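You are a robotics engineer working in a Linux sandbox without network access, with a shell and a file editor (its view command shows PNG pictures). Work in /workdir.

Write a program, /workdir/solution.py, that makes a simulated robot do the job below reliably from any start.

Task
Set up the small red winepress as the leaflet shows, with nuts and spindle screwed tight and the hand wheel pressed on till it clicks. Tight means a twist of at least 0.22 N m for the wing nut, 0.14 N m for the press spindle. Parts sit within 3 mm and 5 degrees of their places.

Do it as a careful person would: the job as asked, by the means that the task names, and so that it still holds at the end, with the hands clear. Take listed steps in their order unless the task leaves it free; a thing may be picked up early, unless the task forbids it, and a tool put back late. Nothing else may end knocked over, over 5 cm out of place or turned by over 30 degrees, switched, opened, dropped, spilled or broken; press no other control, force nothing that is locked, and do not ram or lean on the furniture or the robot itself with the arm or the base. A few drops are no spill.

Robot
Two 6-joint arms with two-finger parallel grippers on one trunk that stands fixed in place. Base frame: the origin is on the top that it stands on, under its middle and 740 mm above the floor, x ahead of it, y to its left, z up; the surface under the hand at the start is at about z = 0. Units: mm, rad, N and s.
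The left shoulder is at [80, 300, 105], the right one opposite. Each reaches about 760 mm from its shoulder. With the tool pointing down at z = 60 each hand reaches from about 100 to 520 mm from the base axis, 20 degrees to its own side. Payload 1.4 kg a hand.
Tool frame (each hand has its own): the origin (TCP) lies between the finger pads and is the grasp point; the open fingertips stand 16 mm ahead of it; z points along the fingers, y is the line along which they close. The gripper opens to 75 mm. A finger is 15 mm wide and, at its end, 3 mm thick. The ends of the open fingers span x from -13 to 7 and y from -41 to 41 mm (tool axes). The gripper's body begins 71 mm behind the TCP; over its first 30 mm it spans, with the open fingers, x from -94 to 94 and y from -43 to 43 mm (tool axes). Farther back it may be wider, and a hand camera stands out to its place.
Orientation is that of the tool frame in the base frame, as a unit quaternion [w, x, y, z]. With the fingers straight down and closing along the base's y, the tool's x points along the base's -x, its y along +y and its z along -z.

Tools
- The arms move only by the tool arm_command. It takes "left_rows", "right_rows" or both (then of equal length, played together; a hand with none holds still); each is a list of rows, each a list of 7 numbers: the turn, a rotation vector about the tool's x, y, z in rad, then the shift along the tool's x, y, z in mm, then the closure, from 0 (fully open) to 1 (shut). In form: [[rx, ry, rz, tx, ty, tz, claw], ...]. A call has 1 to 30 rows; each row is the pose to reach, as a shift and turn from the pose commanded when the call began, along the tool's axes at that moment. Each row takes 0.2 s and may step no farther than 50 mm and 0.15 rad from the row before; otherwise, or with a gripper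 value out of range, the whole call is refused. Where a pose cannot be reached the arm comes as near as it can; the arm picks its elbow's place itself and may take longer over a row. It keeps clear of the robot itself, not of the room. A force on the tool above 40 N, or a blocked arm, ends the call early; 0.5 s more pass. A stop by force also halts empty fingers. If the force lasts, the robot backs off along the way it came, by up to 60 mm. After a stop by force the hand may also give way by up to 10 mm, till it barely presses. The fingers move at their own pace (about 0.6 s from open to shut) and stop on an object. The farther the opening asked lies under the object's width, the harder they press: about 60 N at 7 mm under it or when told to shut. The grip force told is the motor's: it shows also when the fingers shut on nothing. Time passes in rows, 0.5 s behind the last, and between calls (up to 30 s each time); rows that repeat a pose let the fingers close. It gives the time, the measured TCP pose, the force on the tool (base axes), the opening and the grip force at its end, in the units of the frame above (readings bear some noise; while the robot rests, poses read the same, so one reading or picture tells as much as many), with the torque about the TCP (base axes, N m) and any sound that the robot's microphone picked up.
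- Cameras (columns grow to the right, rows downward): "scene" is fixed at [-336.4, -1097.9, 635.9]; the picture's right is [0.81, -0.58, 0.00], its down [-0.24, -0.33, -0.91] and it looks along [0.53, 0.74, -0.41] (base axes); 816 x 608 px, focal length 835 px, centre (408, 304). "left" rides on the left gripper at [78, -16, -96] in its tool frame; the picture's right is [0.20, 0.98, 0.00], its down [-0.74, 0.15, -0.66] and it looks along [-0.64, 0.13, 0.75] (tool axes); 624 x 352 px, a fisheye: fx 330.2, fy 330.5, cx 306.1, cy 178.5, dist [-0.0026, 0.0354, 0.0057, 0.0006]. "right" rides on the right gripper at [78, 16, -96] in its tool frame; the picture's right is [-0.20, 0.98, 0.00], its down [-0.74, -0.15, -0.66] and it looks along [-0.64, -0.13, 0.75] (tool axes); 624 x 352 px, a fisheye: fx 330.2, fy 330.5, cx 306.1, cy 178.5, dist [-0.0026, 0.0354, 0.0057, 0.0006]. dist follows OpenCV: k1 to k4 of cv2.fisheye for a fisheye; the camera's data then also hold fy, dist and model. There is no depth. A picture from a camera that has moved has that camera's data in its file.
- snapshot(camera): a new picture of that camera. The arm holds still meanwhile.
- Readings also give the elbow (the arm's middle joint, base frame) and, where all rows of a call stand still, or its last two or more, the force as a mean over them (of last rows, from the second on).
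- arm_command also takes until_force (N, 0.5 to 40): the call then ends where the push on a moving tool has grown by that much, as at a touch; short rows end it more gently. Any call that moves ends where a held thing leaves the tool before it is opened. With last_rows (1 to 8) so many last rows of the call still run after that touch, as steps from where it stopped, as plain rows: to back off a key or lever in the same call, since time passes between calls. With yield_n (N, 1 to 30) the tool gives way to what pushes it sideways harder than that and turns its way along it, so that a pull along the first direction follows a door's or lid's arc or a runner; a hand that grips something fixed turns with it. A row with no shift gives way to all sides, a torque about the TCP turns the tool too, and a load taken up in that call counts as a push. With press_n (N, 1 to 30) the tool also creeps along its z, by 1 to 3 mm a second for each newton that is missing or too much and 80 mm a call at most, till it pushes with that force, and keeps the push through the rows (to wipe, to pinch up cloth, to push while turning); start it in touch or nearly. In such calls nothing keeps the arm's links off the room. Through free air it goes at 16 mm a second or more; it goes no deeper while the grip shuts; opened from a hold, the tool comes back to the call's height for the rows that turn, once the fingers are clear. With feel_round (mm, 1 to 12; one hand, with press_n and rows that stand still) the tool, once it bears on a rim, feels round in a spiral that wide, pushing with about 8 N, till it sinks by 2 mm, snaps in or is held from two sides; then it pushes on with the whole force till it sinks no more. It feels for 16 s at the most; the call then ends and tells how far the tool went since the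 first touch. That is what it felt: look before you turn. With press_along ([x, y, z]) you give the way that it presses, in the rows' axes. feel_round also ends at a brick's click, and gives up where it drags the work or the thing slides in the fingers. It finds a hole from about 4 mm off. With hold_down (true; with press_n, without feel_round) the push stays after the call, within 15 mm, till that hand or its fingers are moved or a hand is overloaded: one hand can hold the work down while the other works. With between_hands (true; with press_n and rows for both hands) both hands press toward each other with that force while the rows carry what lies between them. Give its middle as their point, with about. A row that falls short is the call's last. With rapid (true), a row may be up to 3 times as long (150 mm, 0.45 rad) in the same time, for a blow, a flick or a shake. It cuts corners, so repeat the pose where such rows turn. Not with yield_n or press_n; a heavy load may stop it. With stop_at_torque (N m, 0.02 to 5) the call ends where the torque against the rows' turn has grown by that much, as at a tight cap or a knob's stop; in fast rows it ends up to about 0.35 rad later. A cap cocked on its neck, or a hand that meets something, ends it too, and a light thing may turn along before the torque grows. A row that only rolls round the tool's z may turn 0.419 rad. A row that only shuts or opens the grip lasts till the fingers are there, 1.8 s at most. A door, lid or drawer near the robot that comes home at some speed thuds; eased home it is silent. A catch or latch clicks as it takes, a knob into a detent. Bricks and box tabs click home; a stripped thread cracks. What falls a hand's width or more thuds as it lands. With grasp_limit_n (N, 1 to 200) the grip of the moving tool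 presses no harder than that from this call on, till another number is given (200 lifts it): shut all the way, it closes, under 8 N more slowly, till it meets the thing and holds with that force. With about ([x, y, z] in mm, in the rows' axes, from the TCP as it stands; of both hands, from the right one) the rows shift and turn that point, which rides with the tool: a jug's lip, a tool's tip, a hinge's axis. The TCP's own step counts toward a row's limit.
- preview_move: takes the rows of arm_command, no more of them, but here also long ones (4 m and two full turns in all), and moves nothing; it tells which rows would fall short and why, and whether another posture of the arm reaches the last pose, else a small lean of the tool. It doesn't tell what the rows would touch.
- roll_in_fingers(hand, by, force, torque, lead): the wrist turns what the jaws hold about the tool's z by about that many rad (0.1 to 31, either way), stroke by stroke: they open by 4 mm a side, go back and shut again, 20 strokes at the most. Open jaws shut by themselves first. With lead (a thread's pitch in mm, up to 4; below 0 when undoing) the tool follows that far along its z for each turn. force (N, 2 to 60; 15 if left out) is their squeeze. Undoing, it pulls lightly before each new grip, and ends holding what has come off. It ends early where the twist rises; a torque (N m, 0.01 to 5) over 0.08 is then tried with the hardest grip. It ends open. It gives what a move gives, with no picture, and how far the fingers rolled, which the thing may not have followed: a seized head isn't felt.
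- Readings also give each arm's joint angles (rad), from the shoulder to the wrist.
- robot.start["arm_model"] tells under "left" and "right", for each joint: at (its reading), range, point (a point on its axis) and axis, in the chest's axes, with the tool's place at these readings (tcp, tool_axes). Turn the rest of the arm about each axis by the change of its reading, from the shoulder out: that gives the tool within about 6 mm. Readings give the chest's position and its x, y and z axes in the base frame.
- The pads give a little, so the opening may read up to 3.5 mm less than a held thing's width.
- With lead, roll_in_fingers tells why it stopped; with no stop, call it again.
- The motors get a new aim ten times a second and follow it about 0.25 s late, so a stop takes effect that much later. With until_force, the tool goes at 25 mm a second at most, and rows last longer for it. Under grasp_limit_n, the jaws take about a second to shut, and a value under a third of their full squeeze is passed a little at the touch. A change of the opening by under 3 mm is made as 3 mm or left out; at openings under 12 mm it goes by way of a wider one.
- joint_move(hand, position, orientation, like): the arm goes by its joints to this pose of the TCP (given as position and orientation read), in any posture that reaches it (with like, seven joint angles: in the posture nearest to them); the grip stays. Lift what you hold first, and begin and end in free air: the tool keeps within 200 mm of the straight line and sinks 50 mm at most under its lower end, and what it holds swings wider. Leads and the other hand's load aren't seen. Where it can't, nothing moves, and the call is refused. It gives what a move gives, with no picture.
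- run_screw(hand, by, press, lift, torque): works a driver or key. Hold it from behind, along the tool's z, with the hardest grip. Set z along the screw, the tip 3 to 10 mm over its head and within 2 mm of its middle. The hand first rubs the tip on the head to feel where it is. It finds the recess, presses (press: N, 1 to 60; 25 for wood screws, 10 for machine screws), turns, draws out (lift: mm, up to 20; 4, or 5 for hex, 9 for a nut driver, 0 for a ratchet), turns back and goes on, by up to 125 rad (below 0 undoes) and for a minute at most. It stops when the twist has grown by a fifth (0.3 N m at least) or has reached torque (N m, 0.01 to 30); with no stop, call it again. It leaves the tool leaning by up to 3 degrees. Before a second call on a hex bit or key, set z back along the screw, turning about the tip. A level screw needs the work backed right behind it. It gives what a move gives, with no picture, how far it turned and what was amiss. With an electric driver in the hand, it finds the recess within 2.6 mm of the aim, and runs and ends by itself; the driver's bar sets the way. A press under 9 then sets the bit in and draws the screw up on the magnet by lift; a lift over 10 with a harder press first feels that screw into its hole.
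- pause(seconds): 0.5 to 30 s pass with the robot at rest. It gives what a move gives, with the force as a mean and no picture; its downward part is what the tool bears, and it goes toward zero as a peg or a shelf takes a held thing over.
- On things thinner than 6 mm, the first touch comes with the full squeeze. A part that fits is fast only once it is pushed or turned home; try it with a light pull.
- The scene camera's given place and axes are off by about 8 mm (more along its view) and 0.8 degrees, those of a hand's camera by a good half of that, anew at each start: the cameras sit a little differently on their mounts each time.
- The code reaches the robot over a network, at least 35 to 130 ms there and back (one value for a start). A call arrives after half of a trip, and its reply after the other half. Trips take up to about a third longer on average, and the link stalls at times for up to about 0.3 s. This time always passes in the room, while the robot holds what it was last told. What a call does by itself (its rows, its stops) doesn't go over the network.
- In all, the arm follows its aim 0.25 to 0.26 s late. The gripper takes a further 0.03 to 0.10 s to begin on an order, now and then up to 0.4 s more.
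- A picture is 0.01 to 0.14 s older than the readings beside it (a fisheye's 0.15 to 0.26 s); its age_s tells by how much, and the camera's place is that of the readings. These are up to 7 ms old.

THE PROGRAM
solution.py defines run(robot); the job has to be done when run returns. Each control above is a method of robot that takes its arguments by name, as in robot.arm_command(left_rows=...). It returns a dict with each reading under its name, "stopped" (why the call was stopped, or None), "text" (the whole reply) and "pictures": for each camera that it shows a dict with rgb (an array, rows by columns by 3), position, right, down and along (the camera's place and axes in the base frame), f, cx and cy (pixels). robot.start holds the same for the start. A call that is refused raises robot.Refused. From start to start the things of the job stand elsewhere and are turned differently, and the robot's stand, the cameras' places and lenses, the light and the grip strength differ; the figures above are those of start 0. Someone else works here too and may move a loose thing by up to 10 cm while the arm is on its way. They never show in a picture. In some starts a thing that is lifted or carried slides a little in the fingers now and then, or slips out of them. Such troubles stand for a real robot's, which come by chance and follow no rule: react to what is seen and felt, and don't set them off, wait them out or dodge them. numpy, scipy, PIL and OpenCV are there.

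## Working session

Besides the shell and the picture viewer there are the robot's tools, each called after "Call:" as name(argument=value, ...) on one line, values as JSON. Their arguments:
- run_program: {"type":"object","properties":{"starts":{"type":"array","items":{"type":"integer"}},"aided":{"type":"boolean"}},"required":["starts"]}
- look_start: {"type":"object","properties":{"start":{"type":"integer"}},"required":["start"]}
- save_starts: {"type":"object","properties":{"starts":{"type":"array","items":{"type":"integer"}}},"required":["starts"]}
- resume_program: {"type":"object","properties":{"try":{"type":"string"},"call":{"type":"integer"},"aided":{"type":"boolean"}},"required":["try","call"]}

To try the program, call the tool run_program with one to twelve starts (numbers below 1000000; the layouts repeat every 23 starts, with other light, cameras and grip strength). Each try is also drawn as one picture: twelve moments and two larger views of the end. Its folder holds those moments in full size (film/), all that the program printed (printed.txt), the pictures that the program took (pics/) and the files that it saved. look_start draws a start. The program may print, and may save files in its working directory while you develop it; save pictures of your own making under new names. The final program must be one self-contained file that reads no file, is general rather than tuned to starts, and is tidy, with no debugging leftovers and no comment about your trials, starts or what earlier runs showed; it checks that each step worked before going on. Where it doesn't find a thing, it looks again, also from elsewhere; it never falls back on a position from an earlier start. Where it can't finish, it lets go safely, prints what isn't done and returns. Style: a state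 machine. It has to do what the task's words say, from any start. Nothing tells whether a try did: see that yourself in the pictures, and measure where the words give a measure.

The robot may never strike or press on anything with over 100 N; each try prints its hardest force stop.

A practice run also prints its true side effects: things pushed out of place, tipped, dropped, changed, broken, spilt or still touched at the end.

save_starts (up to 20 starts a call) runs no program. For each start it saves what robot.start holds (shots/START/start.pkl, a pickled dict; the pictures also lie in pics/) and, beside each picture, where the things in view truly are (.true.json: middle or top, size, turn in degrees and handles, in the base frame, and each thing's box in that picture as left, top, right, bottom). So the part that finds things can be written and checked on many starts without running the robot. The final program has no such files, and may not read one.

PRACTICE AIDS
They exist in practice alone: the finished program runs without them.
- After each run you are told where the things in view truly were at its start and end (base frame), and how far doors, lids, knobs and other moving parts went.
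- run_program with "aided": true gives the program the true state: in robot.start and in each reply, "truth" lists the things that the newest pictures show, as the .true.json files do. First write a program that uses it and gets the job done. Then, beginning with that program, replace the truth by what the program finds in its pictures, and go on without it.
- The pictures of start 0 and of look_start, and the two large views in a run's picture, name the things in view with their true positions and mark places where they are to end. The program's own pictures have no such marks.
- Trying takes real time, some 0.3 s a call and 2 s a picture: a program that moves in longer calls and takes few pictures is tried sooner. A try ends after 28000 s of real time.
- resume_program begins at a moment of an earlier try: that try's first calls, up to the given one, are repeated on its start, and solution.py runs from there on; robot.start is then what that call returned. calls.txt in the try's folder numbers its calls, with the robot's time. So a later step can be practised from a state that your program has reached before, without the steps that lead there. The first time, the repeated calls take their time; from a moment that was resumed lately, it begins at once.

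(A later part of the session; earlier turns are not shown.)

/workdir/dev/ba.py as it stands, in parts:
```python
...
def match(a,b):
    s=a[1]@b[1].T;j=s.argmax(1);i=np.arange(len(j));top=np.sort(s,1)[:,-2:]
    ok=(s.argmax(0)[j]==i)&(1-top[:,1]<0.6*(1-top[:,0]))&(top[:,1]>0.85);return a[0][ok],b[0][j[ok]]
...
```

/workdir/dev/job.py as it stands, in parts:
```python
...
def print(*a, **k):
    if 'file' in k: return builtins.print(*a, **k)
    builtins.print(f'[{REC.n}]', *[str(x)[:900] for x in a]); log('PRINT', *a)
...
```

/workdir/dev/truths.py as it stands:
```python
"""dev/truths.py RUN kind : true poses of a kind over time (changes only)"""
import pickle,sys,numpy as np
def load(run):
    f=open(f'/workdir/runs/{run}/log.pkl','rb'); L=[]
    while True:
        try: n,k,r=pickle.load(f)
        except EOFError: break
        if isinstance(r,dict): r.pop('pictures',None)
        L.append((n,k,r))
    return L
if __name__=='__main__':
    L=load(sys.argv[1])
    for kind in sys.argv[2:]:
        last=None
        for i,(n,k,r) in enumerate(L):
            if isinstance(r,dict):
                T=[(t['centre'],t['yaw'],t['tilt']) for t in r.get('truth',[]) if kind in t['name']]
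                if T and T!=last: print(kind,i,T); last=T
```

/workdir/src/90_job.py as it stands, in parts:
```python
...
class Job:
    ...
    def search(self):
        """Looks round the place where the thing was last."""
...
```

```bash
cd /workdir && grep -n -i -E "parcel|^\[" runs/027_start140/dev.txt | sed -n 1,400p | awk 'length<220' | grep -n -A45 "INSERT" | sed -n 40,120p | cut -c1-200; cat runs/027_start140/printed.txt | tail -30 | cut -c1-160
```

```text
48-48:[109]   lined (-1.0 -0.2 1.2 | -0.3 0.1 0.1) want (0.0 0.0 4.0 | 0.0 0.0 0.0) F [-1.3 -2.8 -2.7]
49-49:[110]   guided (0.6 -1.4 -2.2 | -0.3 -0.1 -0.1) want (0.0 0.0 0.0 | 0.0 0.0 0.0) F [-1.1 -1.7 -1.4] open 57.6
50-50:[110]   try_seat False [0. 0.]
51-51:[114]  examine parcel sup 1.71 moved (1.4 3.7 1.8 | -1.4 -0.1 -1.4) tool (-2.1 -2.5 0.5 | 0.2 -0.1 0.3)
52-52:[115]   lined (-0.7 -0.1 4.2 | -0.0 -0.1 0.1) want (0.0 0.0 4.0 | 0.0 0.0 0.0) F [-0.9 -2.3 -1.5]
53-53:[116]   guided (-0.4 0.1 -0.3 | -0.0 0.2 0.2) want (0.0 0.0 0.0 | 0.0 0.0 0.0) F [ 0.4  0.9 -1.1] open 57.6
54-54:[116]   try_seat True [-0.  0.]
55-55:[118]   let go
56-56:[118] CHECK parcel t 311 real 660 cpu 99
57-57:[120]  examine parcel sup 1.89 moved (1.5 1.4 -1.2 | -0.2 0.1 -0.5) tool (0.1 -0.6 1.1 | 0.1 -0.0 0.0)
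58-58:[122]  examine parcel sup 1.73 moved (-0.1 -0.2 0.6 | -0.1 -0.1 0.1) tool (-2.2 -0.1 -0.3 | 0.0 -0.2 -0.1)
59-59:[124]  examine parcel sup 1.73 moved (-0.0 0.1 -0.1 | 0.1 0.0 0.1) tool (0.1 -1.0 -0.7 | 0.2 0.0 0.0)
60-60:[124] PRINT CHECK: the parcel is 2.9 mm beside its seat, 0.0 mm above it and leans by 0 degrees
61-61:[124]   sits (-2.8 -0.6 0.0 | -0.1 0.1 -0.1) ([350.0, 240.0, 79.0], -8.0, 0)
62-62:[124] RECOVER parcel t 324 real 681 cpu 103
63-63:[125] CHOOSE parcel t 327 real 683 cpu 103
64-64:[125] DRAG parcel t 327 real 693 cpu 106
65-65:[125] PRINT The parcel seems to be out of reach.
66-66:[125] SEARCH parcel t 327 real 693 cpu 106
67-67:[138]  leads parcel pics 4 cpu 5 true [([350.0, 240.0, 79.0], 0)] | free q0.73 [199.  96.  25.] t84 | free q0.56 [199. -14.  29.] t96
68-68:[138] VERIFY parcel t 369 real 737 cpu 116
69-69:[147]  leads parcel pics 5 cpu 6 true [([350.0, 240.0, 79.0], 0)] | flat q0.25 [202.  40.  29.] t90
70-70:[147] VERIFY parcel t 398 real 774 cpu 125
71-71:[155]  leads parcel pics 5 cpu 9 true [([350.0, 240.0, 79.0], 0)] | free q0.32 [198.  -7.  33.] t84 | free q0.26 [232.  20.  44.] t82
72-72:[155] VERIFY parcel t 426 real 828 cpu 137
73-73:[155] NOT_FOUND parcel t 426 real 828 cpu 137
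74-74:[155] CHOOSE parcel t 426 real 828 cpu 137
75-75:[155] DRAG parcel t 426 real 830 cpu 139
76-76:[155] PRINT The parcel seems to be out of reach.
77-77:[155] SEARCH parcel t 426 real 830 cpu 139
78-78:[167]  leads parcel pics 4 cpu 6 true [([350.0, 240.0, 79.0], 0)] | free q0.55 [199. -19.  27.] t84 | free q0.42 [197. 170.  28.] t81 | free q0.49 [197. 104.  32.] t99
79-79:[167] VERIFY parcel t 472 real 893 cpu 150
80-80:[175]  leads parcel pics 5 cpu 7 true [([350.0, 240.0, 79.0], 0)] | free q0.33 [198.  -6.  32.] t84
81-81:[175] VERIFY parcel t 499 real 941 cpu 159
82-82:[185]  leads parcel pics 5 cpu 3 true [([350.0, 240.0, 79.0], 0)] | 
83-83:[185] VERIFY parcel t 534 real 979 cpu 165
84-84:[185] NOT_FOUND parcel t 534 real 979 cpu 165
85-85:[185] CHOOSE parcel t 534 real 979 cpu 165
86-86:[185] DRAG parcel t 534 real 984 cpu 167
87-87:[185] PRINT The parcel seems to be out of reach.
88-88:[186] SEARCH parcel t 542 real 990 cpu 167
89-89:[198]  leads parcel pics 4 cpu 6 true [([350.0, 240.0, 79.0], 0)] | free q0.72 [329.  35.  37.] t95 | free q0.46 [198. 115.  26.] t97 | free q0.35 [367. 462.  26.] t88
90-90:[198] VERIFY parcel t 570 real 1033 cpu 178
[124] CHECK: the parcel is 2.9 mm beside its seat, 0.0 mm above it and leans by 0 degrees
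[125] The parcel seems to be out of reach.
[155] The parcel seems to be out of reach.
[185] The parcel seems to be out of reach.
[304] The parcel seems to be out of reach.
[420] The parcel seems to be out of reach.
[535] The parcel seems to be out of reach.
[536] left ['parcel', 'stave', 'hoop', 'plunger', 'yoke', 'nut', 'spindle', 'wheel']
[536] calls 536 t 1574 real 2527 cpu 545 rss 614
```

```bash
cd /workdir && cat dev/final.py; python3 dev/final.py 027_start125 027_start133 027_start137 027_start143 027_start144 027_start126 027_start131 027_start132 027_start135 027_start140 | cut -c1-260
```

```text
"""true final offsets (press frame) of the parts"""
import sys; sys.path.insert(0,'/workdir/dev')
from truths import *
for run in sys.argv[1:]:
    L=load(run); last={}
    for n,k,r in L:
        if isinstance(r,dict) and r.get('truth'):
            by={}
            for t in r['truth']: by.setdefault(t['name'].split()[-1],[]).append(t)
            for kk,v in by.items():
                if len(v)>=len(last.get(kk,[])) or kk!='nut': last[kk]=v
    st=np.array([t['centre'][:2] for t in last['stave']]); nuts=np.array([t['centre'] for t in last['nut']])
    if (nuts[:,2]>185).all() and len(nuts)==2:
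        c=nuts[:,:2].mean(0); d=nuts[0,:2]-nuts[1,:2]; d*=np.sign(d[1]); yaw=np.arctan2(-d[0],d[1])
    else: c=np.array(last['ring'][0]['centre'][:2]); yaw=0
    R=np.array([[np.cos(yaw),-np.sin(yaw)],[np.sin(yaw),np.cos(yaw)]])
    out=f'{run} axis {c} yaw {np.degrees(yaw):.1f}: '
    for kk in 'beaker ring parcel hoop plunger yoke spindle wheel'.split():
        if kk in last:
            t=last[kk][0]; o=(np.array(t['centre'][:2])-c)@R-([-90,-90] if kk=='beaker' else 0)
            out+=f"{kk} {o[0]:.1f},{o[1]:.1f},z{t['centre'][2]:.0f}"+(f",t{t['tilt']}" if t['tilt'] else '')+' | '
    print(out)
027_start125 axis [ 353. -110.] yaw 0.0: beaker -1.0,3.0,z27 | ring 0.0,0.0,z67 | parcel -1.0,0.0,z79 | hoop -1.0,-1.0,z141 | plunger -2.0,-2.0,z130 | yoke 0.0,1.0,z173 | 
027_start133 axis [ 353. -110.] yaw -0.0: beaker 0.0,1.0,z27 | ring 0.0,0.0,z67 | parcel 0.0,0.0,z79 | hoop 0.0,0.0,z141 | plunger -1.0,0.0,z130 | yoke 0.0,-1.0,z173 | 
027_start137 axis [ 353. -110.] yaw 0.0: beaker 0.0,1.0,z27 | ring 0.0,0.0,z67 | parcel -1.0,1.0,z79 | hoop -1.0,0.0,z141 | plunger -2.0,-2.0,z130 | yoke -1.0,1.0,z173 | 
027_start143 axis [ 353. -160.] yaw 0.0: beaker 0.0,1.0,z27 | ring 0.0,0.0,z67 | parcel 0.0,1.0,z79 | hoop -1.0,1.0,z141 | plunger -2.0,0.0,z130 | yoke -1.0,-1.0,z173 | 
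027_start144 axis [ 353. -160.] yaw -0.0: beaker 2.0,1.0,z27 | ring 0.0,0.0,z67 | parcel 0.0,-1.0,z79 | hoop 0.0,1.0,z141 | plunger -1.0,-2.0,z130 | yoke 0.0,0.0,z173 | 
027_start126 axis [ 353. -160.] yaw -0.0: beaker -1.0,-1.0,z27 | ring 0.0,0.0,z67 | parcel -1.0,1.0,z79 | hoop 0.0,1.0,z141 | plunger -2.0,1.0,z130 | yoke 0.0,-1.0,z173 | spindle 0.0,-1.0,z203 | wheel 69.0,-191.0,z7 | 
027_start131 axis [ 303. -110.] yaw -0.0: beaker 1.0,1.0,z27 | ring 0.0,0.0,z67 | parcel 0.0,-1.0,z79 | hoop -1.0,1.0,z141 | plunger 0.0,-2.0,z130 | yoke -1.0,-1.0,z173 | spindle 180.0,-273.0,z12,t83 | wheel 96.0,-192.0,z7 | 
027_start132 axis [ 353. -110.] yaw -0.0: beaker -1.0,1.0,z27 | ring 0.0,0.0,z67 | parcel 0.0,1.0,z79 | hoop -1.0,1.0,z141 | plunger -2.0,-1.0,z130 | yoke -1.0,-1.0,z173 | spindle -8.0,-190.0,z12,t83 | 
027_start135 axis [ 303.5 -110. ] yaw -0.3: beaker -1.0,-0.5,z27 | ring -0.5,-0.0,z67 | parcel 0.5,1.0,z79 | hoop 0.5,1.0,z141 | plunger -0.5,-1.0,z130 | yoke -0.5,-1.0,z173 | 
027_start140 axis [353. 240.] yaw 0.0: beaker 0.0,0.0,z27 | ring 0.0,0.0,z67 | parcel -3.0,0.0,z79 | hoop 279.0,381.0,z9 | plunger 140.0,-119.0,z33 | yoke 1.0,180.0,z7 | 
```

```bash
cd /workdir && cat dev/truths.py; for r in runs/02[5-7]_*; do echo "== $r"; awk '/INSERT plunger/{f=1} /CHOOSE yoke|FETCH yoke/{f=0} f' $r/dev.txt | grep -E "lined|guided|examine plunger|sits|let go" | cut -c1-150; done | head -120
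```

```text
"""dev/truths.py RUN kind : true poses of a kind over time (changes only)"""
import pickle,sys,numpy as np
def load(run):
    f=open(f'/workdir/runs/{run}/log.pkl','rb'); L=[]
    while True:
        try: n,k,r=pickle.load(f)
        except EOFError: break
        if isinstance(r,dict): r.pop('pictures',None)
        L.append((n,k,r))
    return L
if __name__=='__main__':
    L=load(sys.argv[1])
    for kind in sys.argv[2:]:
        last=None
        for i,(n,k,r) in enumerate(L):
            if isinstance(r,dict):
                T=[(t['centre'],t['yaw'],t['tilt']) for t in r.get('truth',[]) if kind in t['name']]
                if T and T!=last: print(kind,i,T); last=T
== runs/025_start105
[1067]   let go
[1088]  examine plunger sup 0.86 moved (0.4 0.4 -0.3 | 0.2 0.3 0.0) tool (-0.5 0.3 -0.2 | -0.0 -0.0 0.2)
[1090]  examine plunger sup 0.91 moved (0.3 -0.0 0.0 | -0.1 -0.1 -0.5) tool (0.4 -0.5 -0.1 | 0.1 0.1 -0.1)
[1098]  examine plunger sup 0.82 moved (0.6 -0.2 1.0 | -0.3 -0.3 -0.1) tool (-0.4 0.7 -0.1 | -0.1 0.0 0.2)
[1100]  examine plunger sup 0.98 moved (-0.5 1.4 -2.0 | -1.1 0.3 0.1) tool (-0.3 -1.0 -0.3 | 0.2 -0.1 0.1)
[1103]  examine plunger sup 0.97 moved (0.0 -0.1 -0.0 | -0.2 0.0 -0.0) tool (-0.1 0.9 0.6 | -0.2 0.0 -0.1)
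[1107]   lined (1.5 0.1 6.1 | -0.1 -0.1 -0.2) want (0.0 0.0 5.0 | 0.0 0.0 0.0) F [-0.3 -1.   0.2]
[1108]   guided (-0.0 0.3 -0.0 | -0.2 0.2 0.2) want (0.0 0.0 0.5 | 0.0 0.0 0.0) F [-1.1 -0.1 -1.6] open 27.0
[1110]   let go
[1112]  examine plunger sup 0.94 moved (-1.2 -0.3 -1.1 | -0.5 -0.2 -0.1) tool (0.3 -0.9 -0.8 | 0.2 -0.0 0.2)
[1112]   sits (-0.8 -0.1 -0.8 | 0.1 -0.1 0.2) ([351.0, 239.0, 130.0], 43.0, 0)
== runs/025_start106
== runs/025_start107
[1533]   let go
[1554]  examine plunger sup 0.75 moved (0.1 0.5 -0.0 | 0.6 -0.3 -0.4) tool (0.4 0.1 0.3 | 0.0 -0.0 0.1)
[1556]  examine plunger sup 0.74 moved (-0.1 0.4 0.2 | -0.1 0.1 -0.4) tool (-1.8 -0.8 -0.3 | 0.2 -0.2 -0.2)
[1565]  examine plunger sup 0.65 moved (0.6 -1.2 0.9 | 0.0 -0.7 -0.3) tool (2.1 0.4 0.6 | -0.1 0.2 0.2)
[1567]  examine plunger sup 0.94 moved (0.1 -0.2 -0.1 | 0.0 -0.1 -0.1) tool (0.2 -0.4 0.7 | 0.1 0.1 0.1)
[1570]  examine plunger sup 0.72 moved (-0.3 1.2 0.6 | -0.1 0.3 0.3) tool (-0.2 0.9 -0.4 | -0.2 -0.0 -0.1)
[1572]   lined (0.1 -0.4 5.2 | -0.4 -0.3 -0.0) want (0.0 0.0 5.0 | 0.0 0.0 0.0) F [-0.4  0.7 -1.8]
[1573]   guided (0.3 0.7 0.9 | -0.1 0.0 -0.0) want (0.0 0.0 0.5 | 0.0 0.0 0.0) F [ 0.1  0.  -0.8] open 26.9
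[1575]   let go
[1577]  examine plunger sup 0.84 moved (-1.1 -1.5 -0.4 | -0.2 0.1 -0.7) tool (-0.8 -1.2 0.1 | 0.2 -0.1 0.3)
[1577]   sits (0.4 -0.4 0.3 | -0.2 0.0 -0.8) ([353.0, 240.0, 130.0], 140.0, 0)
== runs/025_start108
== runs/025_start109
[1719]   let go
[1739]  examine plunger sup 0.86 moved (-1.0 -2.0 -0.0 | -0.0 -0.0 -0.2) tool (-2.3 1.8 -2.7 | -0.4 -0.4 0.2)
[1741]  examine plunger sup 0.89 moved (-0.5 0.1 0.0 | 0.0 -0.0 -0.1) tool (3.2 -0.5 2.4 | 0.3 0.5 -0.3)
[1747]  examine plunger sup 0.94 moved (-0.2 1.6 -0.8 | 0.1 0.1 0.4) tool (0.0 -0.0 -0.0 | -0.0 0.0 -0.0)
[1749]  examine plunger sup 0.87 moved (-0.0 0.2 -0.0 | -0.1 0.0 -0.0) tool (-0.2 -0.9 -0.1 | 0.2 -0.0 0.0)
[1752]  examine plunger sup 0.67 moved (0.0 0.0 0.1 | -0.1 0.0 -0.0) tool (-0.7 1.1 0.3 | -0.1 -0.1 -0.0)
[1753]   lined (-0.3 0.1 5.2 | -0.1 0.1 -0.0) want (0.0 0.0 5.0 | 0.0 0.0 0.0) F [-0.7 -0.5 -1.6]
[1754]   guided (-0.9 -0.3 0.4 | -0.1 -0.0 0.2) want (0.0 0.0 0.5 | 0.0 0.0 0.0) F [-0.4 -0.8 -1.5] open 27.0
[1756]   let go
[1758]  examine plunger sup 0.31 moved (0.0 -0.0 0.0 | -0.0 -0.0 0.0) tool (0.3 -0.3 -0.2 | 0.0 0.0 0.0)
[1760]  examine plunger sup 0.28 moved (0.0 -0.0 0.0 | -0.0 -0.0 0.0) tool (-1.0 -0.0 0.3 | -0.0 -0.2 0.0)
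[1763]  examine plunger sup 0.29 moved (0.0 -0.0 0.0 | -0.0 -0.0 0.0) tool (-0.5 0.3 -0.1 | -0.1 0.1 -0.2)
[1764]   sits (-2.4 -1.2 -0.2 | -0.3 0.3 0.2) ([353.0, -109.0, 94.0], 150.0, 0)
[1773]  examine plunger sup 0.52 moved (7.6 -6.3 -3.9 | 5.5 -11.7 -0.3) tool (-0.3 -0.1 1.4 | 0.1 -0.1 0.1)
[1775]  examine plunger sup 0.18 moved (-0.0 -0.0 -0.0 | 0.0 0.0 -0.0) tool (0.7 0.5 0.2 | -0.1 0.1 0.2)
[1778]  examine plunger sup 0.19 moved (-0.0 0.0 -0.0 | 0.0 0.0 -0.0) tool (-0.5 -0.6 0.5 | 0.1 -0.1 0.0)
[1778]   sits (-5.9 8.1 -4.1 | 0.7 13.2 -0.2) ([353.0, -109.0, 94.0], 150.0, 0)
[1783]  examine plunger sup 0.20 moved (-0.0 0.0 0.0 | -0.0 -0.0 -0.0) tool (0.0 0.0 0.5 | 0.0 0.0 0.0)
[1794]  examine plunger sup 0.47 moved (-3.1 -3.2 2.0 | 15.9 0.2 26.1) tool (0.1 0.4 0.5 | -0.1 -0.0 -0.1)
[1796]  examine plunger sup 0.61 moved (-4.5 3.5 1.2 | 4.9 -1.1 -7.0) tool (0.7 -0.2 -0.1 | 0.1 0.1 0.2)
== runs/025_start110
== runs/025_start111
== runs/025_start112
== runs/025_start113
== runs/025_start114
== runs/026_start115
== runs/026_start116
== runs/026_start117
== runs/026_start118
== runs/026_start119
== runs/026_start120
== runs/026_start121
== runs/026_start122
== runs/026_start123
== runs/026_start124
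== runs/027_start125
[420]  examine plunger sup 1.06 moved (0.0 -0.3 -0.2 | -0.2 -0.0 -0.0) tool (0.0 -0.9 -0.4 | 0.2 -0.0 0.2)
[423]  examine plunger sup 0.97 moved (0.0 -0.2 -0.0 | -0.1 -0.1 -0.1) tool (-0.0 1.4 0.2 | -0.2 0.0 -0.1)
[424]   lined (0.1 0.6 4.9 | 0.0 -0.1 -0.0) want (0.0 0.0 5.0 | 0.0 0.0 0.0) F [-0.4 -0.1 -1.2]
[425]   guided (0.6 -0.6 0.6 | 0.0 -0.2 -0.0) want (0.0 0.0 0.5 | 0.0 0.0 0.0) F [-1.5 -0.4 -1.1] open 26.9
[427]   let go
[429]  examine plunger sup 1.08 moved (0.3 0.4 -0.4 | -0.1 0.1 -0.1) tool (-0.0 0.2 -0.6 | -0.0 -0.1 0.0)
[429]   sits (-1.0 -1.0 -0.2 | -0.1 -0.1 0.0) ([351.0, -111.0, 130.0], -5.0, 0)
== runs/027_start126
[507]  examine plunger sup 1.06 moved (-0.0 -0.2 -0.1 | -0.1 0.0 -0.1) tool (-0.2 -0.5 -0.0 | 0.1 -0.0 0.2)
[510]  examine plunger sup 0.92 moved (0.1 -0.4 -0.2 | -0.1 -0.1 0.1) tool (0.1 -0.0 0.3 | 0.0 0.1 0.0)
[513]   lined (-0.3 0.6 5.0 | -0.0 0.2 0.1) want (0.0 0.0 5.0 | 0.0 0.0 0.0) F [ 1.2  0.1 -1. ]
[514]   guided (0.5 0.9 1.3 | 0.1 -0.2 0.2) want (0.0 0.0 0.5 | 0.0 0.0 0.0) F [ 0.2  0.8 -0.1] open 26.7
[516]   let go
[518]  examine plunger sup 1.04 moved (0.7 -0.0 -1.7 | 0.1 0.0 0.1) tool (-0.7 1.1 -0.5 | -0.2 -0.2 -0.2)
[518]   sits (-1.0 1.3 -0.1 | 0.0 -0.0 0.3) ([351.0, -159.0, 130.0], -48.0, 0)
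== runs/027_start131
[391]  examine plunger sup 0.99 moved (0.0 0.5 0.3 | -0.0 0.1 0.2) tool (0.7 -0.5 -0.1 | 0.1 0.2 0.1)
[394]  examine plunger sup 0.83 moved (-0.0 0.2 -0.1 | -0.2 0.1 -0.1) tool (-0.5 -0.4 -0.0 | 0.0 -0.1 0.0)
[396]   lined (0.6 0.1 5.0 | 0.3 0.1 -0.1) want (0.0 0.0 5.0 | 0.0 0.0 0.0) F [ 0.1 -0.3 -0.8]
[397]   guided (1.2 0.7 0.5 | 0.1 -0.1 -0.1) want (0.0 0.0 0.5 | 0.0 0.0 0.0) F [ 0.3 -0.4  0.1] open 27.0
[401]  examine plunger sup 0.86 moved (0.0 -0.0 -0.0 | 0.1 -0.1 -0.0) tool (0.0 0.2 -0.1 | -0.0 -0.0 -0.0)
[402]   lined (0.0 0.3 4.2 | 0.0 -0.1 0.2) want (0.0 0.0 5.0 | 0.0 0.0 0.0) F [-1.3  0.1 -1.4]
[403]   guided (1.2 1.6 0.2 | 0.4 -0.1 -0.1) want (0.0 0.0 0.5 | 0.0 0.0 0.0) F [ 1.  -0.4 -0.8] open 27.0
[407]  examine plunger sup 0.79 moved (-0.1 0.1 0.1 | 0.0 0.2 0.0) tool (0.4 0.0 0.5 | -0.0 0.1 0.0)
[409]   lined (-0.6 -0.2 4.3 | -0.1 0.1 0.1) want (0.0 0.0 5.0 | 0.0 0.0 0.0) F [ 0.  -0.6 -0.7]
[410]   guided (1.4 0.6 0.9 | 0.0 -0.2 -0.1) want (0.0 0.0 0.5 | 0.0 0.0 0.0) F [ 0.2  0.3 -0.2] open 27.0
[414]  examine plunger sup 0.82 moved (-0.0 -0.1 -0.0 | 0.1 -0.1 -0.0) tool (-0.3 0.9 -0.2 | -0.1 -0.1 -0.1)
[415]   lined (-0.1 -0.4 5.0 | 0.1 -0.1 -0.0) want (0.0 0.0 5.0 | 0.0 0.0 0.0) F [ 0.1  0.6 -0.2]
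[416]   guided (0.3 -0.2 0.4 | -0.1 0.0 -0.2) want (0.0 0.0 0.5 | 0.0 0.0 0.0) F [-0.2 -0.6 -0.9] open 27.0
[418]   let go
[420]  examine plunger sup 0.93 moved (-0.7 0.1 -0.7 | -0.0 -0.2 0.1) tool (-0.1 -0.1 -0.6 | 0.1 -0.1 0.0)
[420]   sits (0.8 -0.8 -0.3 | 0.1 0.2 -0.0) ([303.0, -111.0, 130.0], -74.0, 0)
== runs/027_start132
[336]  examine plunger sup 1.05 moved (0.0 0.1 -0.0 | 0.1 0.0 -0.1) tool (-0.1 -0.3 0.3 | 0.1 -0.0 0.2)
[339]  examine plunger sup 0.95 moved (0.1 0.1 -0.0 | 0.0 -0.0 0.1) tool (0.5 -0.3 0.6 | 0.0 0.1 0.1)
[339]   lined (0.6 -0.2 5.4 | 0.1 0.1 -0.2) want (0.0 0.0 5.0 | 0.0 0.0 0.0) F [ 1.2  0.  -0.4]
[340]   guided (0.8 -0.5 2.7 | 0.2 -0.4 -0.1) want (0.0 0.0 0.5 | 0.0 0.0 0.0) F [ 0.2 -0.1  0.3] open 27.3
[342]   let go
[344]  examine plunger sup 1.08 moved (0.9 -0.7 -2.1 | 0.1 -0.3 -0.1) tool (-0.4 1.3 -0.7 | -0.2 -0.2 -0.2)
[344]   sits (-1.1 0.1 -0.3 | 0.1 0.1 -0.0) ([351.0, -111.0, 130.0], 128.0, 0)
== runs/027_start133
[407]  examine plunger sup 1.06 moved (-0.0 -0.0 -0.1 | 0.0 -0.0 -0.2) tool (0.8 -1.1 -0.3 | 0.3 0.2 0.2)
[410]  examine plunger sup 0.99 moved (-0.0 -0.3 -0.1 | -0.2 0.0 0.2) tool (-0.3 0.7 0.1 | -0.1 -0.0 -0.0)
[414]   lined (0.2 0.5 4.7 | 0.1 -0.2 0.1) want (0.0 0.0 5.0 | 0.0 0.0 0.0) F [ 0.3  0.8 -0.8]
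[415]   guided (0.1 -0.1 -0.0 | 0.2 -0.0 -0.1) want (0.0 0.0 0.5 | 0.0 0.0 0.0) F [ 0.9 -0.4 -0.8] open 27.0
[417]   let go
[419]  examine plunger sup 1.03 moved (1.2 0.4 -0.2 | 0.2 -0.0 -0.5) tool (-0.3 1.1 -0.4 | -0.1 -0.1 -0.2)
[419]   sits (-1.0 0.5 0.1 | 0.1 0.1 -0.6) ([352.0, -110.0, 130.0], -148.0, 0)
== runs/027_start135
[383]  examine plunger sup 1.10 moved (-0.0 0.1 0.0 | 0.1 0.0 0.2) tool (0.2 0.2 0.2 | -0.1 0.1 -0.0)
[386]  examine plunger sup 0.94 moved (0.0 -0.2 0.0 | -0.1 -0.1 -0.4) tool (0.2 -0.3 0.5 | 0.0 0.1 0.1)
[387]   lined (0.2 0.5 5.0 | 0.3 -0.0 0.1) want (0.0 0.0 5.0 | 0.0 0.0 0.0) F [-0.7 -0.5 -0.5]
[388]   guided (0.5 -0.4 0.6 | -0.2 -0.1 -0.1) want (0.0 0.0 0.5 | 0.0 0.0 0.0) F [ 0.4  0.5 -0.6] open 27.0
[390]   let go
[392]  examine plunger sup 1.02 moved (0.2 -0.2 0.0 | -0.3 -0.2 0.4) tool (-0.7 1.0 -0.8 | -0.1 -0.2 -0.2)
[392]   sits (0.0 -0.5 0.4 | 0.1 -0.1 0.3) ([303.0, -111.0, 130.0], 27.0, 0)
== runs/027_start137
```

```bash
cd /workdir && cat > dev/bias.py <<'E'
import re,glob,sys,numpy as np
# model offsets at CHECK against truth, per kind
rows={}
for f in sorted(glob.glob('/workdir/runs/0[12]*/dev.txt')):
    if f.split('/')[3][:3]<'018': continue
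    kind=None; guided=None
    for l in open(f):
        m=re.match(r'\[\d+\] ([A-Z_]+) (\w+) t',l)
        if m: state,kind=m.groups()
        m=re.search(r'guided \((\S+) (\S+) (\S+) \|',l)
        if m: guided=np.array(m.groups(),float)
        m=re.search(r'sits \((\S+) (\S+) (\S+) \|.*\(\[(\S+), (\S+), (\S+)\]',l)
        if m and kind in('plunger','parcel','beaker','hoop') and guided is not None and state=='CHECK':
            v=np.array(m.groups(),float); t=v[3:5]+([90,90] if kind=='beaker' else 0)
            ax=min([(353,-110),(353,240),(303,-110),(353,-160)],key=lambda a:np.hypot(*(t-a)))
            if np.hypot(*(t-ax))<5: rows.setdefault((kind,ax),[]).append([*guided[:2],*v[:2],*(t-ax)])
            guided=None
for k in sorted(rows):
    a=np.array(rows[k]); print(k,len(a),'guided',a[:,:2].mean(0).round(2),'sits',a[:,2:4].mean(0).round(2),a[:,2:4].std(0).round(2),'truth',a[:,4:].mean(0).round(2),a[:,4:].std(0).round(2),'t-s sd',(a[:,4:]-a[:,2:4]).std(0).round(2))
E
python3 dev/bias.py; python3 - <<'E'
import json,glob
f=sorted(glob.glob('/workdir/shots/0/pics/*.true.json'))[0]
d=json.load(open(f)); 
print(json.dumps(d)[:900])
E
```

```text
('beaker', (303, -110)) 10 guided [0.32 0.15] sits [0.06 0.17] [0.7  0.61] truth [0.2 0.4] [0.87 1.02] t-s sd [0.42 0.62]
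('beaker', (353, -160)) 13 guided [0.29 0.22] sits [0.23 0.27] [0.84 0.72] truth [0.46 0.38] [1.01 0.74] t-s sd [0.57 0.57]
('beaker', (353, -110)) 18 guided [0.1  0.17] sits [-0.33  0.26] [0.8  0.93] truth [0.17 1.  ] [0.83 1.15] t-s sd [0.68 0.51]
('beaker', (353, 240)) 11 guided [0.44 0.03] sits [0.05 0.29] [0.36 0.49] truth [0.36 0.18] [0.48 0.94] t-s sd [0.42 0.76]
('hoop', (303, -110)) 7 guided [ 0.74 -0.59] sits [0. 0.] [0. 0.] truth [-0.71  1.29] [1.67 0.45] t-s sd [1.67 0.45]
('hoop', (353, -160)) 10 guided [ 0.07 -0.01] sits [0. 0.] [0. 0.] truth [-0.7  1.2] [1.49 1.33] t-s sd [1.49 1.33]
('hoop', (353, -110)) 14 guided [0.69 0.84] sits [0. 0.] [0. 0.] truth [-0.64  0.5 ] [1.04 1.35] t-s sd [1.04 1.35]
('hoop', (353, 240)) 8 guided [0.38 0.76] sits [0. 0.] [0. 0.] truth [-2.25 -0.25] [0.97 1.2 ] t-s sd [0.97 1.2 ]
('parcel', (303, -110)) 10 guided [0.11 0.09] sits [-0.16  0.29] [0.62 0.47] truth [0.1 0.3] [0.7  0.64] t-s sd [0.28 0.28]
('parcel', (353, -160)) 12 guided [0.02 0.19] sits [-0.52  0.42] [0.68 0.72] truth [-0.17  0.33] [0.8  0.85] t-s sd [0.42 0.53]
('parcel', (353, -110)) 19 guided [0.01 0.07] sits [-0.38  0.19] [0.57 0.8 ] truth [0.   0.53] [0.86 0.82] t-s sd [0.47 0.26]
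('parcel', (353, 240)) 11 guided [0.09 0.06] sits [-0.21  0.07] [0.95 0.84] truth [0.09 0.27] [1.16 0.86] t-s sd [0.46 0.36]
('plunger', (303, -110)) 7 guided [-0.16  0.06] sits [-0.36 -0.41] [0.55 0.49] truth [-0.86 -0.86] [0.64 0.64] t-s sd [0.35 0.22]
('plunger', (353, -160)) 9 guided [-0.04  0.34] sits [-0.6   0.32] [0.69 1.06] truth [-1.33 -0.11] [0.82 0.99] t-s sd [0.32 0.33]
('plunger', (353, -110)) 14 guided [-0.04 -0.04] sits [-0.74 -0.17] [0.78 0.67] truth [-1.14 -0.64] [1.06 1.04] t-s sd [0.93 0.95]
('plunger', (353, 240)) 8 guided [0.26 0.05] sits [-0.19 -0.  ] [0.44 0.56] truth [-1.12  0.  ] [0.6  0.87] t-s sd [0.48 0.53]
{"time_s": 0.0, "things": [{"name": "juice beaker", "centre": [502.0, -65.0, 20.0], "size": [54.0, 51.0, 40.0], "yaw": -106.0, "tilt": 0, "foot_top_z": [0.0, 40.0], "box": [-86, 84, -20, 154]}, {"name": "stave ring", "centre": [523.0, 207.0, 11.0], "size": [113.0, 113.0, 22.0], "yaw": -166.0, "tilt": 0, "foot_top_z": [0.0, 22.0], "box": [110, 118, 244, 241]}, {"name": "oak stave", "centre": [295.0, 288.0, 51.0], "size": [12.0, 26.0, 90.0], "yaw": -77.0, "tilt": 0, "foot_top_z": [6.0, 96.0], "box": [327, -168, 397, -68]}, {"name": "oak stave", "centre": [305.0, 247.0, 51.0], "size": [12.0, 26.0, 90.0], "yaw": -77.0, "tilt": 0, "foot_top_z": [6.0, 96.0], "box": [180, -168, 280, -64]}, {"name": "oak stave", "centre": [315.0, 205.0, 51.0], "size": [12.0, 26.0, 90.0], "yaw": -77.0, "tilt": 0, "foot_top_z": [6.0, 96.0], "box": [53, -162, 213, -36]}, {"name": "oak stave", "centre": [324.0, 163.
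```

```bash
cd /workdir && cat > dev/bias2.py <<'E'
import re,glob,sys,numpy as np
for f in sorted(glob.glob('/workdir/runs/0[12]*/dev.txt')):
    if f.split('/')[3][:3]<'018': continue
    kind=None; out=[]
    for l in open(f):
        m=re.match(r'\[\d+\] ([A-Z_]+) (\w+) t',l)
        if m: state,kind=m.groups()
        m=re.search(r'examine (\w+) sup (\S+) moved \((\S+) (\S+) (\S+)',l)
        m=re.search(r'sits \((\S+) (\S+) (\S+) \|.*\(\[(\S+), (\S+), (\S+)\]',l)
        if m and kind in(sys.argv[1],) and state=='CHECK':
            v=np.array(m.groups(),float); t=v[3:5]+([90,90] if kind=='beaker' else 0)
            ax=min([(353,-110),(353,240),(303,-110),(353,-160)],key=lambda a:np.hypot(*(t-a)))
            out.append(f'{ax} model {v[:3]} true {t-ax} z{v[5]}')
    if out: print(f.split('/')[3],*out)
E
python3 dev/bias2.py hoop | cut -c1-200; ls runs | tr '\n' ' ' | cut -c1-3000
```

```text
018_start0 (353, -110) model [-0.  0.  0.] true [-1.  1.] z141.0
018_start1 (353, 240) model [ 0.  0. -0.] true [-3.  1.] z141.0
018_start13 (353, 240) model [ 0. -0.  0.] true [-3.  0.] z141.0
018_start21 (353, -160) model [0. 0. 0.] true [ 0. -1.] z141.0
018_start3 (303, -110) model [0. 0. 0.] true [-2.  1.] z141.0
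018_start5 (353, -160) model [ 0.  0. -0.] true [-3.  2.] z141.0
018_start7 (353, -110) model [-0.  0.  0.] true [-1. -1.] z141.0
018_start9 (303, -110) model [ 0. -0.  0.] true [-3.  1.] z141.0
019_start14 (353, 240) model [0. 0. 0.] true [-1. -2.] z141.0
019_start6 (353, -160) model [0. 0. 0.] true [-1.  3.] z141.0
021_start10 (353, -110) model [ 0. -0. -0.] true [1. 2.] z141.0
021_start12 (353, -110) model [-0. -0.  0.] true [-1. -1.] z141.0
021_start15 (353, 240) model [0. 0. 0.] true [-1.  1.] z141.0
021_start16 (303, -110) model [0. 0. 0.] true [0. 1.] z141.0
021_start17 (353, -110) model [ 0.  0. -0.] true [1. 2.] z141.0
021_start2 (353, 240) model [0. 0. 0.] true [-1. -1.] z141.0
021_start4 (303, -110) model [-0.  0.  0.] true [1. 2.] z141.0
021_start8 (353, -110) model [0. 0. 0.] true [ 1. -2.] z141.0
022_start10 (353, -110) model [-0. -0.  0.] true [-2.  1.] z141.0
022_start11 (353, -160) model [-0. -0.  0.] true [1. 2.] z141.0
022_start14 (353, 240) model [0. 0. 0.] true [-3.  0.] z141.0
022_start18 (353, -110) model [0. 0. 0.] true [-1. -1.] z141.0
022_start19 (353, -160) model [0. 0. 0.] true [1. 2.] z141.0
022_start20 (303, -110) model [0. 0. 0.] true [-1.  1.] z141.0
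022_start22 (353, -110) model [0. 0. 0.] true [-1.  2.] z141.0
022_start6 (353, -160) model [ 0. -0. -0.] true [-1. -1.] z141.0
025_start105 (353, 240) model [0. 0. 0.] true [-3.  1.] z141.0
025_start107 (353, 240) model [ 0. -0.  0.] true [-3. -2.] z141.0
025_start109 (353, -110) model [0. 0. 0.] true [-2.  2.] z141.0
025_start111 (353, -160) model [ 0. -0.  0.] true [-3.  0.] z141.0
027_start125 (353, -110) model [ 0. -0. -0.] true [0. 0.] z141.0
027_start126 (353, -160) model [ 0. -0.  0.] true [1. 1.] z141.0
027_start131 (303, -110) model [ 0.  0. -0.] true [-2.  1.] z141.0
027_start132 (353, -110) model [0. 0. 0.] true [-2.  2.] z141.0
027_start133 (353, -110) model [ 0. -0.  0.] true [0. 0.] z141.0
027_start135 (303, -110) model [ 0. -0.  0.] true [2. 2.] z141.0
027_start137 (353, -110) model [-0.  0. -0.] true [-1.  0.] z141.0
027_start143 (353, -160) model [ 0. -0.  0.] true [-2.  2.] z141.0
027_start144 (353, -160) model [0. 0. 0.] true [0. 2.] z141.0
002_start1 004_start1 005_start1 006_start10 006_start3 007_start0 007_start13 007_start2 007_start21 007_start6 008_start1 008_start10 008_start13 008_start14 008_start21 008_start40 009_start1 009_start21 009_start40 010_start21 011_start21 012_start21 013_start21 014_start10 014_start15 014_start2 014_start21 014_start40 014_start6 015_start0 015_start2 015_start21 015_start6 016_start21 017_start2 017_start21 017_start6 018_start0 018_start1 018_start13 018_start21 018_start3 018_start5 018_start7 018_start9 019_start10 019_start11 019_start12 019_start14 019_start2 019_start4 019_start6 019_start8 020_start10 020_start11 020_start12 020_start14 020_start15 020_start16 020_start17 020_start2 020_start4 020_start5 020_start6 020_start8 021_start10 021_start11 021_start12 021_start14 021_start15 021_start16 021_start17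 021_start2 021_start4 021_start5 021_start6 021_start8 022_start10 022_start11 022_start14 022_start18 022_start19 022_start20 022_start22 022_start5 022_start6 023_start6 024_start101 024_start102 024_start103 024_start104 025_start105 025_start106 025_start107 025_start108 025_start109 025_start110 025_start111 025_start112 025_start113 025_start114 026_start115 026_start116 026_start117 026_start118 026_start119 026_start120 026_start121 026_start122 026_start123 026_start124 027_start125 027_start126 027_start131 027_start132 027_start133 027_start135 027_start137 027_start140 027_start143 027_start144 
```

```bash
cd /workdir && for r in 025_start107 025_start105 025_start111 022_start14 018_start1 018_start5 027_start132; do echo $r; python3 dev/truths.py $r hoop | tail -5 | cut -c1-100 | tr '\n' ';'; echo; grep -E "CHECK hoop|CHOOSE plunger|CHECK plunger|CHECK yoke|^\[[0-9]+\] calls" runs/$r/dev.txt | cut -c1-40 | tr '\n' ';'; echo; done
```

```text
025_start107
hoop 1510 [([351.0, 238.0, 160.0], -45.0, 1)];hoop 1511 [([351.0, 238.0, 149.0], -47.0, 0)];hoop 1512 [([350.0, 237.0, 149.0], -45.0, 1)];hoop 1513 [([349.0, 238.0, 149.0], -45.0, 0)];hoop 1514 [([350.0, 238.0, 141.0], -45.0, 0)];
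[1514] CHECK hoop t 3859 real 4995 cpu 9;[1550] CHOOSE plunger t 3942 real 5071 c;[1575] CHECK plunger t 4016 real 5148 cp;[1577] CHOOSE plunger t 4018 real 5152 c;
025_start105
hoop 1044 [([352.0, 240.0, 156.0], -136.0, 0)];hoop 1045 [([350.0, 242.0, 146.0], -138.0, 1)];hoop 1046 [([350.0, 241.0, 147.0], -136.0, 0)];hoop 1047 [([350.0, 242.0, 146.0], -136.0, 0)];hoop 1048 [([350.0, 241.0, 141.0], -136.0, 0)];
[1048] CHECK hoop t 2748 real 3682 cpu 7;[1084] CHOOSE plunger t 2828 real 3767 c;[1110] CHECK plunger t 2904 real 3845 cp;[1112] CHOOSE plunger t 2907 real 3850 c;
025_start111
hoop 1766 [([349.0, -159.0, 150.0], 177.0, 0)];hoop 1767 [([351.0, -160.0, 148.0], 179.0, 1)];hoop 1768 [([350.0, -160.0, 148.0], 179.0, 1)];hoop 1769 [([351.0, -160.0, 141.0], 179.0, 0)];hoop 1770 [([350.0, -160.0, 141.0], 179.0, 0)];
[1769] CHECK hoop t 4416 real 5403 cpu 9;
022_start14
hoop 301 [([349.0, 240.0, 147.0], 134.0, 0)];hoop 302 [([350.0, 240.0, 141.0], 134.0, 0)];hoop 494 [([350.0, 240.0, 141.0], 135.0, 0)];hoop 526 [([351.0, 240.0, 141.0], 135.0, 0)];hoop 913 [([352.0, 240.0, 141.0], 135.0, 0)];
[302] CHECK hoop t 709 real 1030 cpu 135;[332] CHECK plunger t 766 real 1119 cpu ;[334] CHOOSE plunger t 769 real 1124 cpu;[356] CHECK yoke t 827 real 1207 cpu 158;
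018_start1
hoop 317 [([350.0, 241.0, 147.0], -137.0, 0)];hoop 318 [([349.0, 241.0, 147.0], -136.0, 0)];hoop 320 [([350.0, 241.0, 141.0], -136.0, 0)];hoop 429 [([351.0, 241.0, 141.0], -136.0, 0)];hoop 697 [([351.0, 240.0, 141.0], -136.0, 0)];
[320] CHECK hoop t 736 real 1014 cpu 107;[341] CHECK plunger t 777 real 1069 cpu ;[343] CHOOSE plunger t 779 real 1073 cpu;[366] CHECK yoke t 838 real 1162 cpu 117;
018_start5
hoop 563 [([354.0, -159.0, 155.0], -180.0, 0)];hoop 564 [([353.0, -158.0, 156.0], -180.0, 0)];hoop 565 [([349.0, -158.0, 150.0], 178.0, 0)];hoop 566 [([350.0, -158.0, 149.0], -180.0, 0)];hoop 568 [([350.0, -158.0, 141.0], -180.0, 0)];
[568] CHECK hoop t 1439 real 2001 cpu 14;[593] CHECK plunger t 1497 real 2069 cpu;[595] CHOOSE plunger t 1499 real 2072 cp;
027_start132
hoop 319 [([352.0, -108.0, 148.0], 135.0, 1)];hoop 320 [([351.0, -108.0, 148.0], 135.0, 1)];hoop 321 [([351.0, -108.0, 141.0], 135.0, 0)];hoop 444 [([351.0, -109.0, 141.0], 135.0, 0)];hoop 508 [([352.0, -109.0, 141.0], 135.0, 0)];
[321] CHECK hoop t 870 real 1792 cpu 264;[342] CHECK plunger t 921 real 1886 cpu ;[344] CHOOSE plunger t 923 real 1895 cpu;[364] CHECK yoke t 977 real 1994 cpu 292;
```

```bash
cd /workdir && for r in $(grep -l "winepress is set up" runs/01[89]*/printed.txt runs/02*/printed.txt | cut -d/ -f2); do python3 dev/final.py $r 2>/dev/null| sed -E 's/axis \[([^]]*)\] yaw [-0-9.]*/\1/; s/ring [^|]*\| //; s/\.0//g; s/spindle.*//'; done | cut -c1-170; grep -n "sits" dev/dbg.py
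```

```text
(no output)
```

```bash
cd /workdir; for r in $(grep -l -E "left \[\]" runs/01[89]*/dev.txt runs/02*/dev.txt | cut -d/ -f2); do timeout 60 python3 dev/final.py $r 2>/dev/null| sed -E 's/axis \[([^]]*)\] yaw [-0-9.]*/\1/; s/ring [^|]*\| //; s/\.0//g; s/spindle.*//'; done | cut -c1-170; grep -n "sits" dev/dbg.py dev/job.py; tail -3 runs/027_start125/printed.txt
```

```text
021_start12  353. -110.: beaker 0,0,z27 | parcel 0,1,z79 | hoop -1,-1,z141 | plunger -2,-2,z130 | yoke 0,0,z173 | 
021_start15 353. 240.: beaker 1,0,z27 | parcel 0,-1,z79 | hoop -1,0,z141 | plunger -2,0,z130 | yoke 0,0,z173 | 
021_start16  303. -110.: beaker -1,0,z27 | parcel -1,1,z79 | hoop 0,1,z141 | plunger -1,-1,z130 | yoke 0,-1,z173 | 
021_start17  353. -110.: beaker 1,1,z27 | parcel 0,0,z79 | hoop 1,1,z141 | plunger 0,1,z130 | yoke 0,-1,z173 | 
021_start2 353. 240.: beaker 0,-1,z27 | parcel 2,2,z79 | hoop -1,-1,z141 | plunger -2,-1,z130 | yoke 0,1,z173 | 
021_start4  303. -110.: beaker -1,0,z27 | parcel 0,1,z79 | hoop 0,1,z141 | plunger -1,-1,z130 | yoke 0,-1,z173 | 
021_start8  353. -110.: beaker 0,2,z27 | parcel 0,2,z79 | hoop 1,-1,z141 | plunger 0,0,z130 | yoke -1,-1,z173 | 
022_start11  353. -160.: beaker 1,1,z27 | parcel -2,-1,z79 | hoop 0,1,z141 | plunger -2,-1,z130 | yoke 0,-1,z173 | 
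022_start14 353. 240.: beaker 0,1,z27 | parcel 1,1,z79 | hoop -1,0,z141 | plunger -1,1,z130 | yoke 0,0,z173 | 
022_start19  352.5 -160. : beaker 1,0.5,z27 | parcel 0.5,0,z79 | hoop 0.5,1,z141 | plunger -1.5,-0,z130 | yoke -0.5,1,z173 | 
022_start20  303. -110.: beaker 1,1,z27 | parcel -1,1,z79 | hoop -2,1,z141 | plunger -1,-1,z130 | yoke 1,1,z173 | 
026_start115  353. -110.: beaker 239,135,z20 | parcel -129,-341,z18 | hoop 165,484,z9 | plunger 41,-181,z33 | yoke 1,-1,z173 | 
026_start116 353. 240.: beaker 1,0,z27 | parcel 0,0,z79 | hoop 186,469,z9 | plunger 172,-370,z33 | yoke -233,237,z7 | 
026_start117 353. 240.: beaker 227,163,z20 | parcel 226,-274,z18 | hoop 279,381,z9 | plunger 140,-119,z33 | yoke -1,-1,z173 | 
026_start119  303. -110.: beaker -1,-1,z27 | parcel 1,0,z79 | hoop 172,436,z9 | plunger 148,-380,z33 | yoke 28,180,z7 | 
026_start121 562. 134.: beaker 6,-293,z20 | parcel -398,-388,z18 | hoop -152,50,z9 | plunger -149,-499,z33 | yoke -209,-295,z173 | 
026_start122  353. -110.: beaker 0,1,z27 | parcel 2,1,z79 | hoop 194,448,z9 | plunger 134,-256,z33 | yoke 41,147,z7 | 
026_start123  353. -110.: beaker 232,79,z20 | parcel 124,-350,z18 | hoop 149,442,z9 | plunger 228,-334,z33 | yoke 0,0,z173 | 
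026_start124  303. -110.: beaker 1,2,z27 | parcel 1,1,z79 | hoop 253,479,z9 | plunger -28,-204,z33 | yoke 59,172,z7 | 
027_start125  353. -110.: beaker -1,3,z27 | parcel -1,0,z79 | hoop -1,-1,z141 | plunger -2,-2,z130 | yoke 0,1,z173 | 
027_start126  353. -160.: beaker -1,-1,z27 | parcel -1,1,z79 | hoop 0,1,z141 | plunger -2,1,z130 | yoke 0,-1,z173 | 
027_start131  303. -110.: beaker 1,1,z27 | parcel 0,-1,z79 | hoop -1,1,z141 | plunger 0,-2,z130 | yoke -1,-1,z173 | 
027_start132  353. -110.: beaker -1,1,z27 | parcel 0,1,z79 | hoop -1,1,z141 | plunger -2,-1,z130 | yoke -1,-1,z173 | 
027_start133  353. -110.: beaker 0,1,z27 | parcel 0,0,z79 | hoop 0,0,z141 | plunger -1,0,z130 | yoke 0,-1,z173 | 
027_start135  303.5 -110. : beaker -1,-0.5,z27 | parcel 0.5,1,z79 | hoop 0.5,1,z141 | plunger -0.5,-1,z130 | yoke -0.5,-1,z173 | 
027_start137  353. -110.: beaker 0,1,z27 | parcel -1,1,z79 | hoop -1,0,z141 | plunger -2,-2,z130 | yoke -1,1,z173 | 
027_start143  353. -160.: beaker 0,1,z27 | parcel 0,1,z79 | hoop -1,1,z141 | plunger -2,0,z130 | yoke -1,-1,z173 | 
027_start144  353. -160.: beaker 2,1,z27 | parcel 0,-1,z79 | hoop 0,1,z141 | plunger -1,-2,z130 | yoke 0,0,z173 | 
dev/job.py:51:            log('  sits', _rel(job.berth, job.thing), truth(job.kind, job.thing.middle))
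[940] STOPPED 940 arm_command stopped in row 4 (right hand): the torque grew by the amount asked; the commanded pose is now the measured one
[992] left []
[992] calls 992 t 2548 real 4410 cpu 436 rss 413
```

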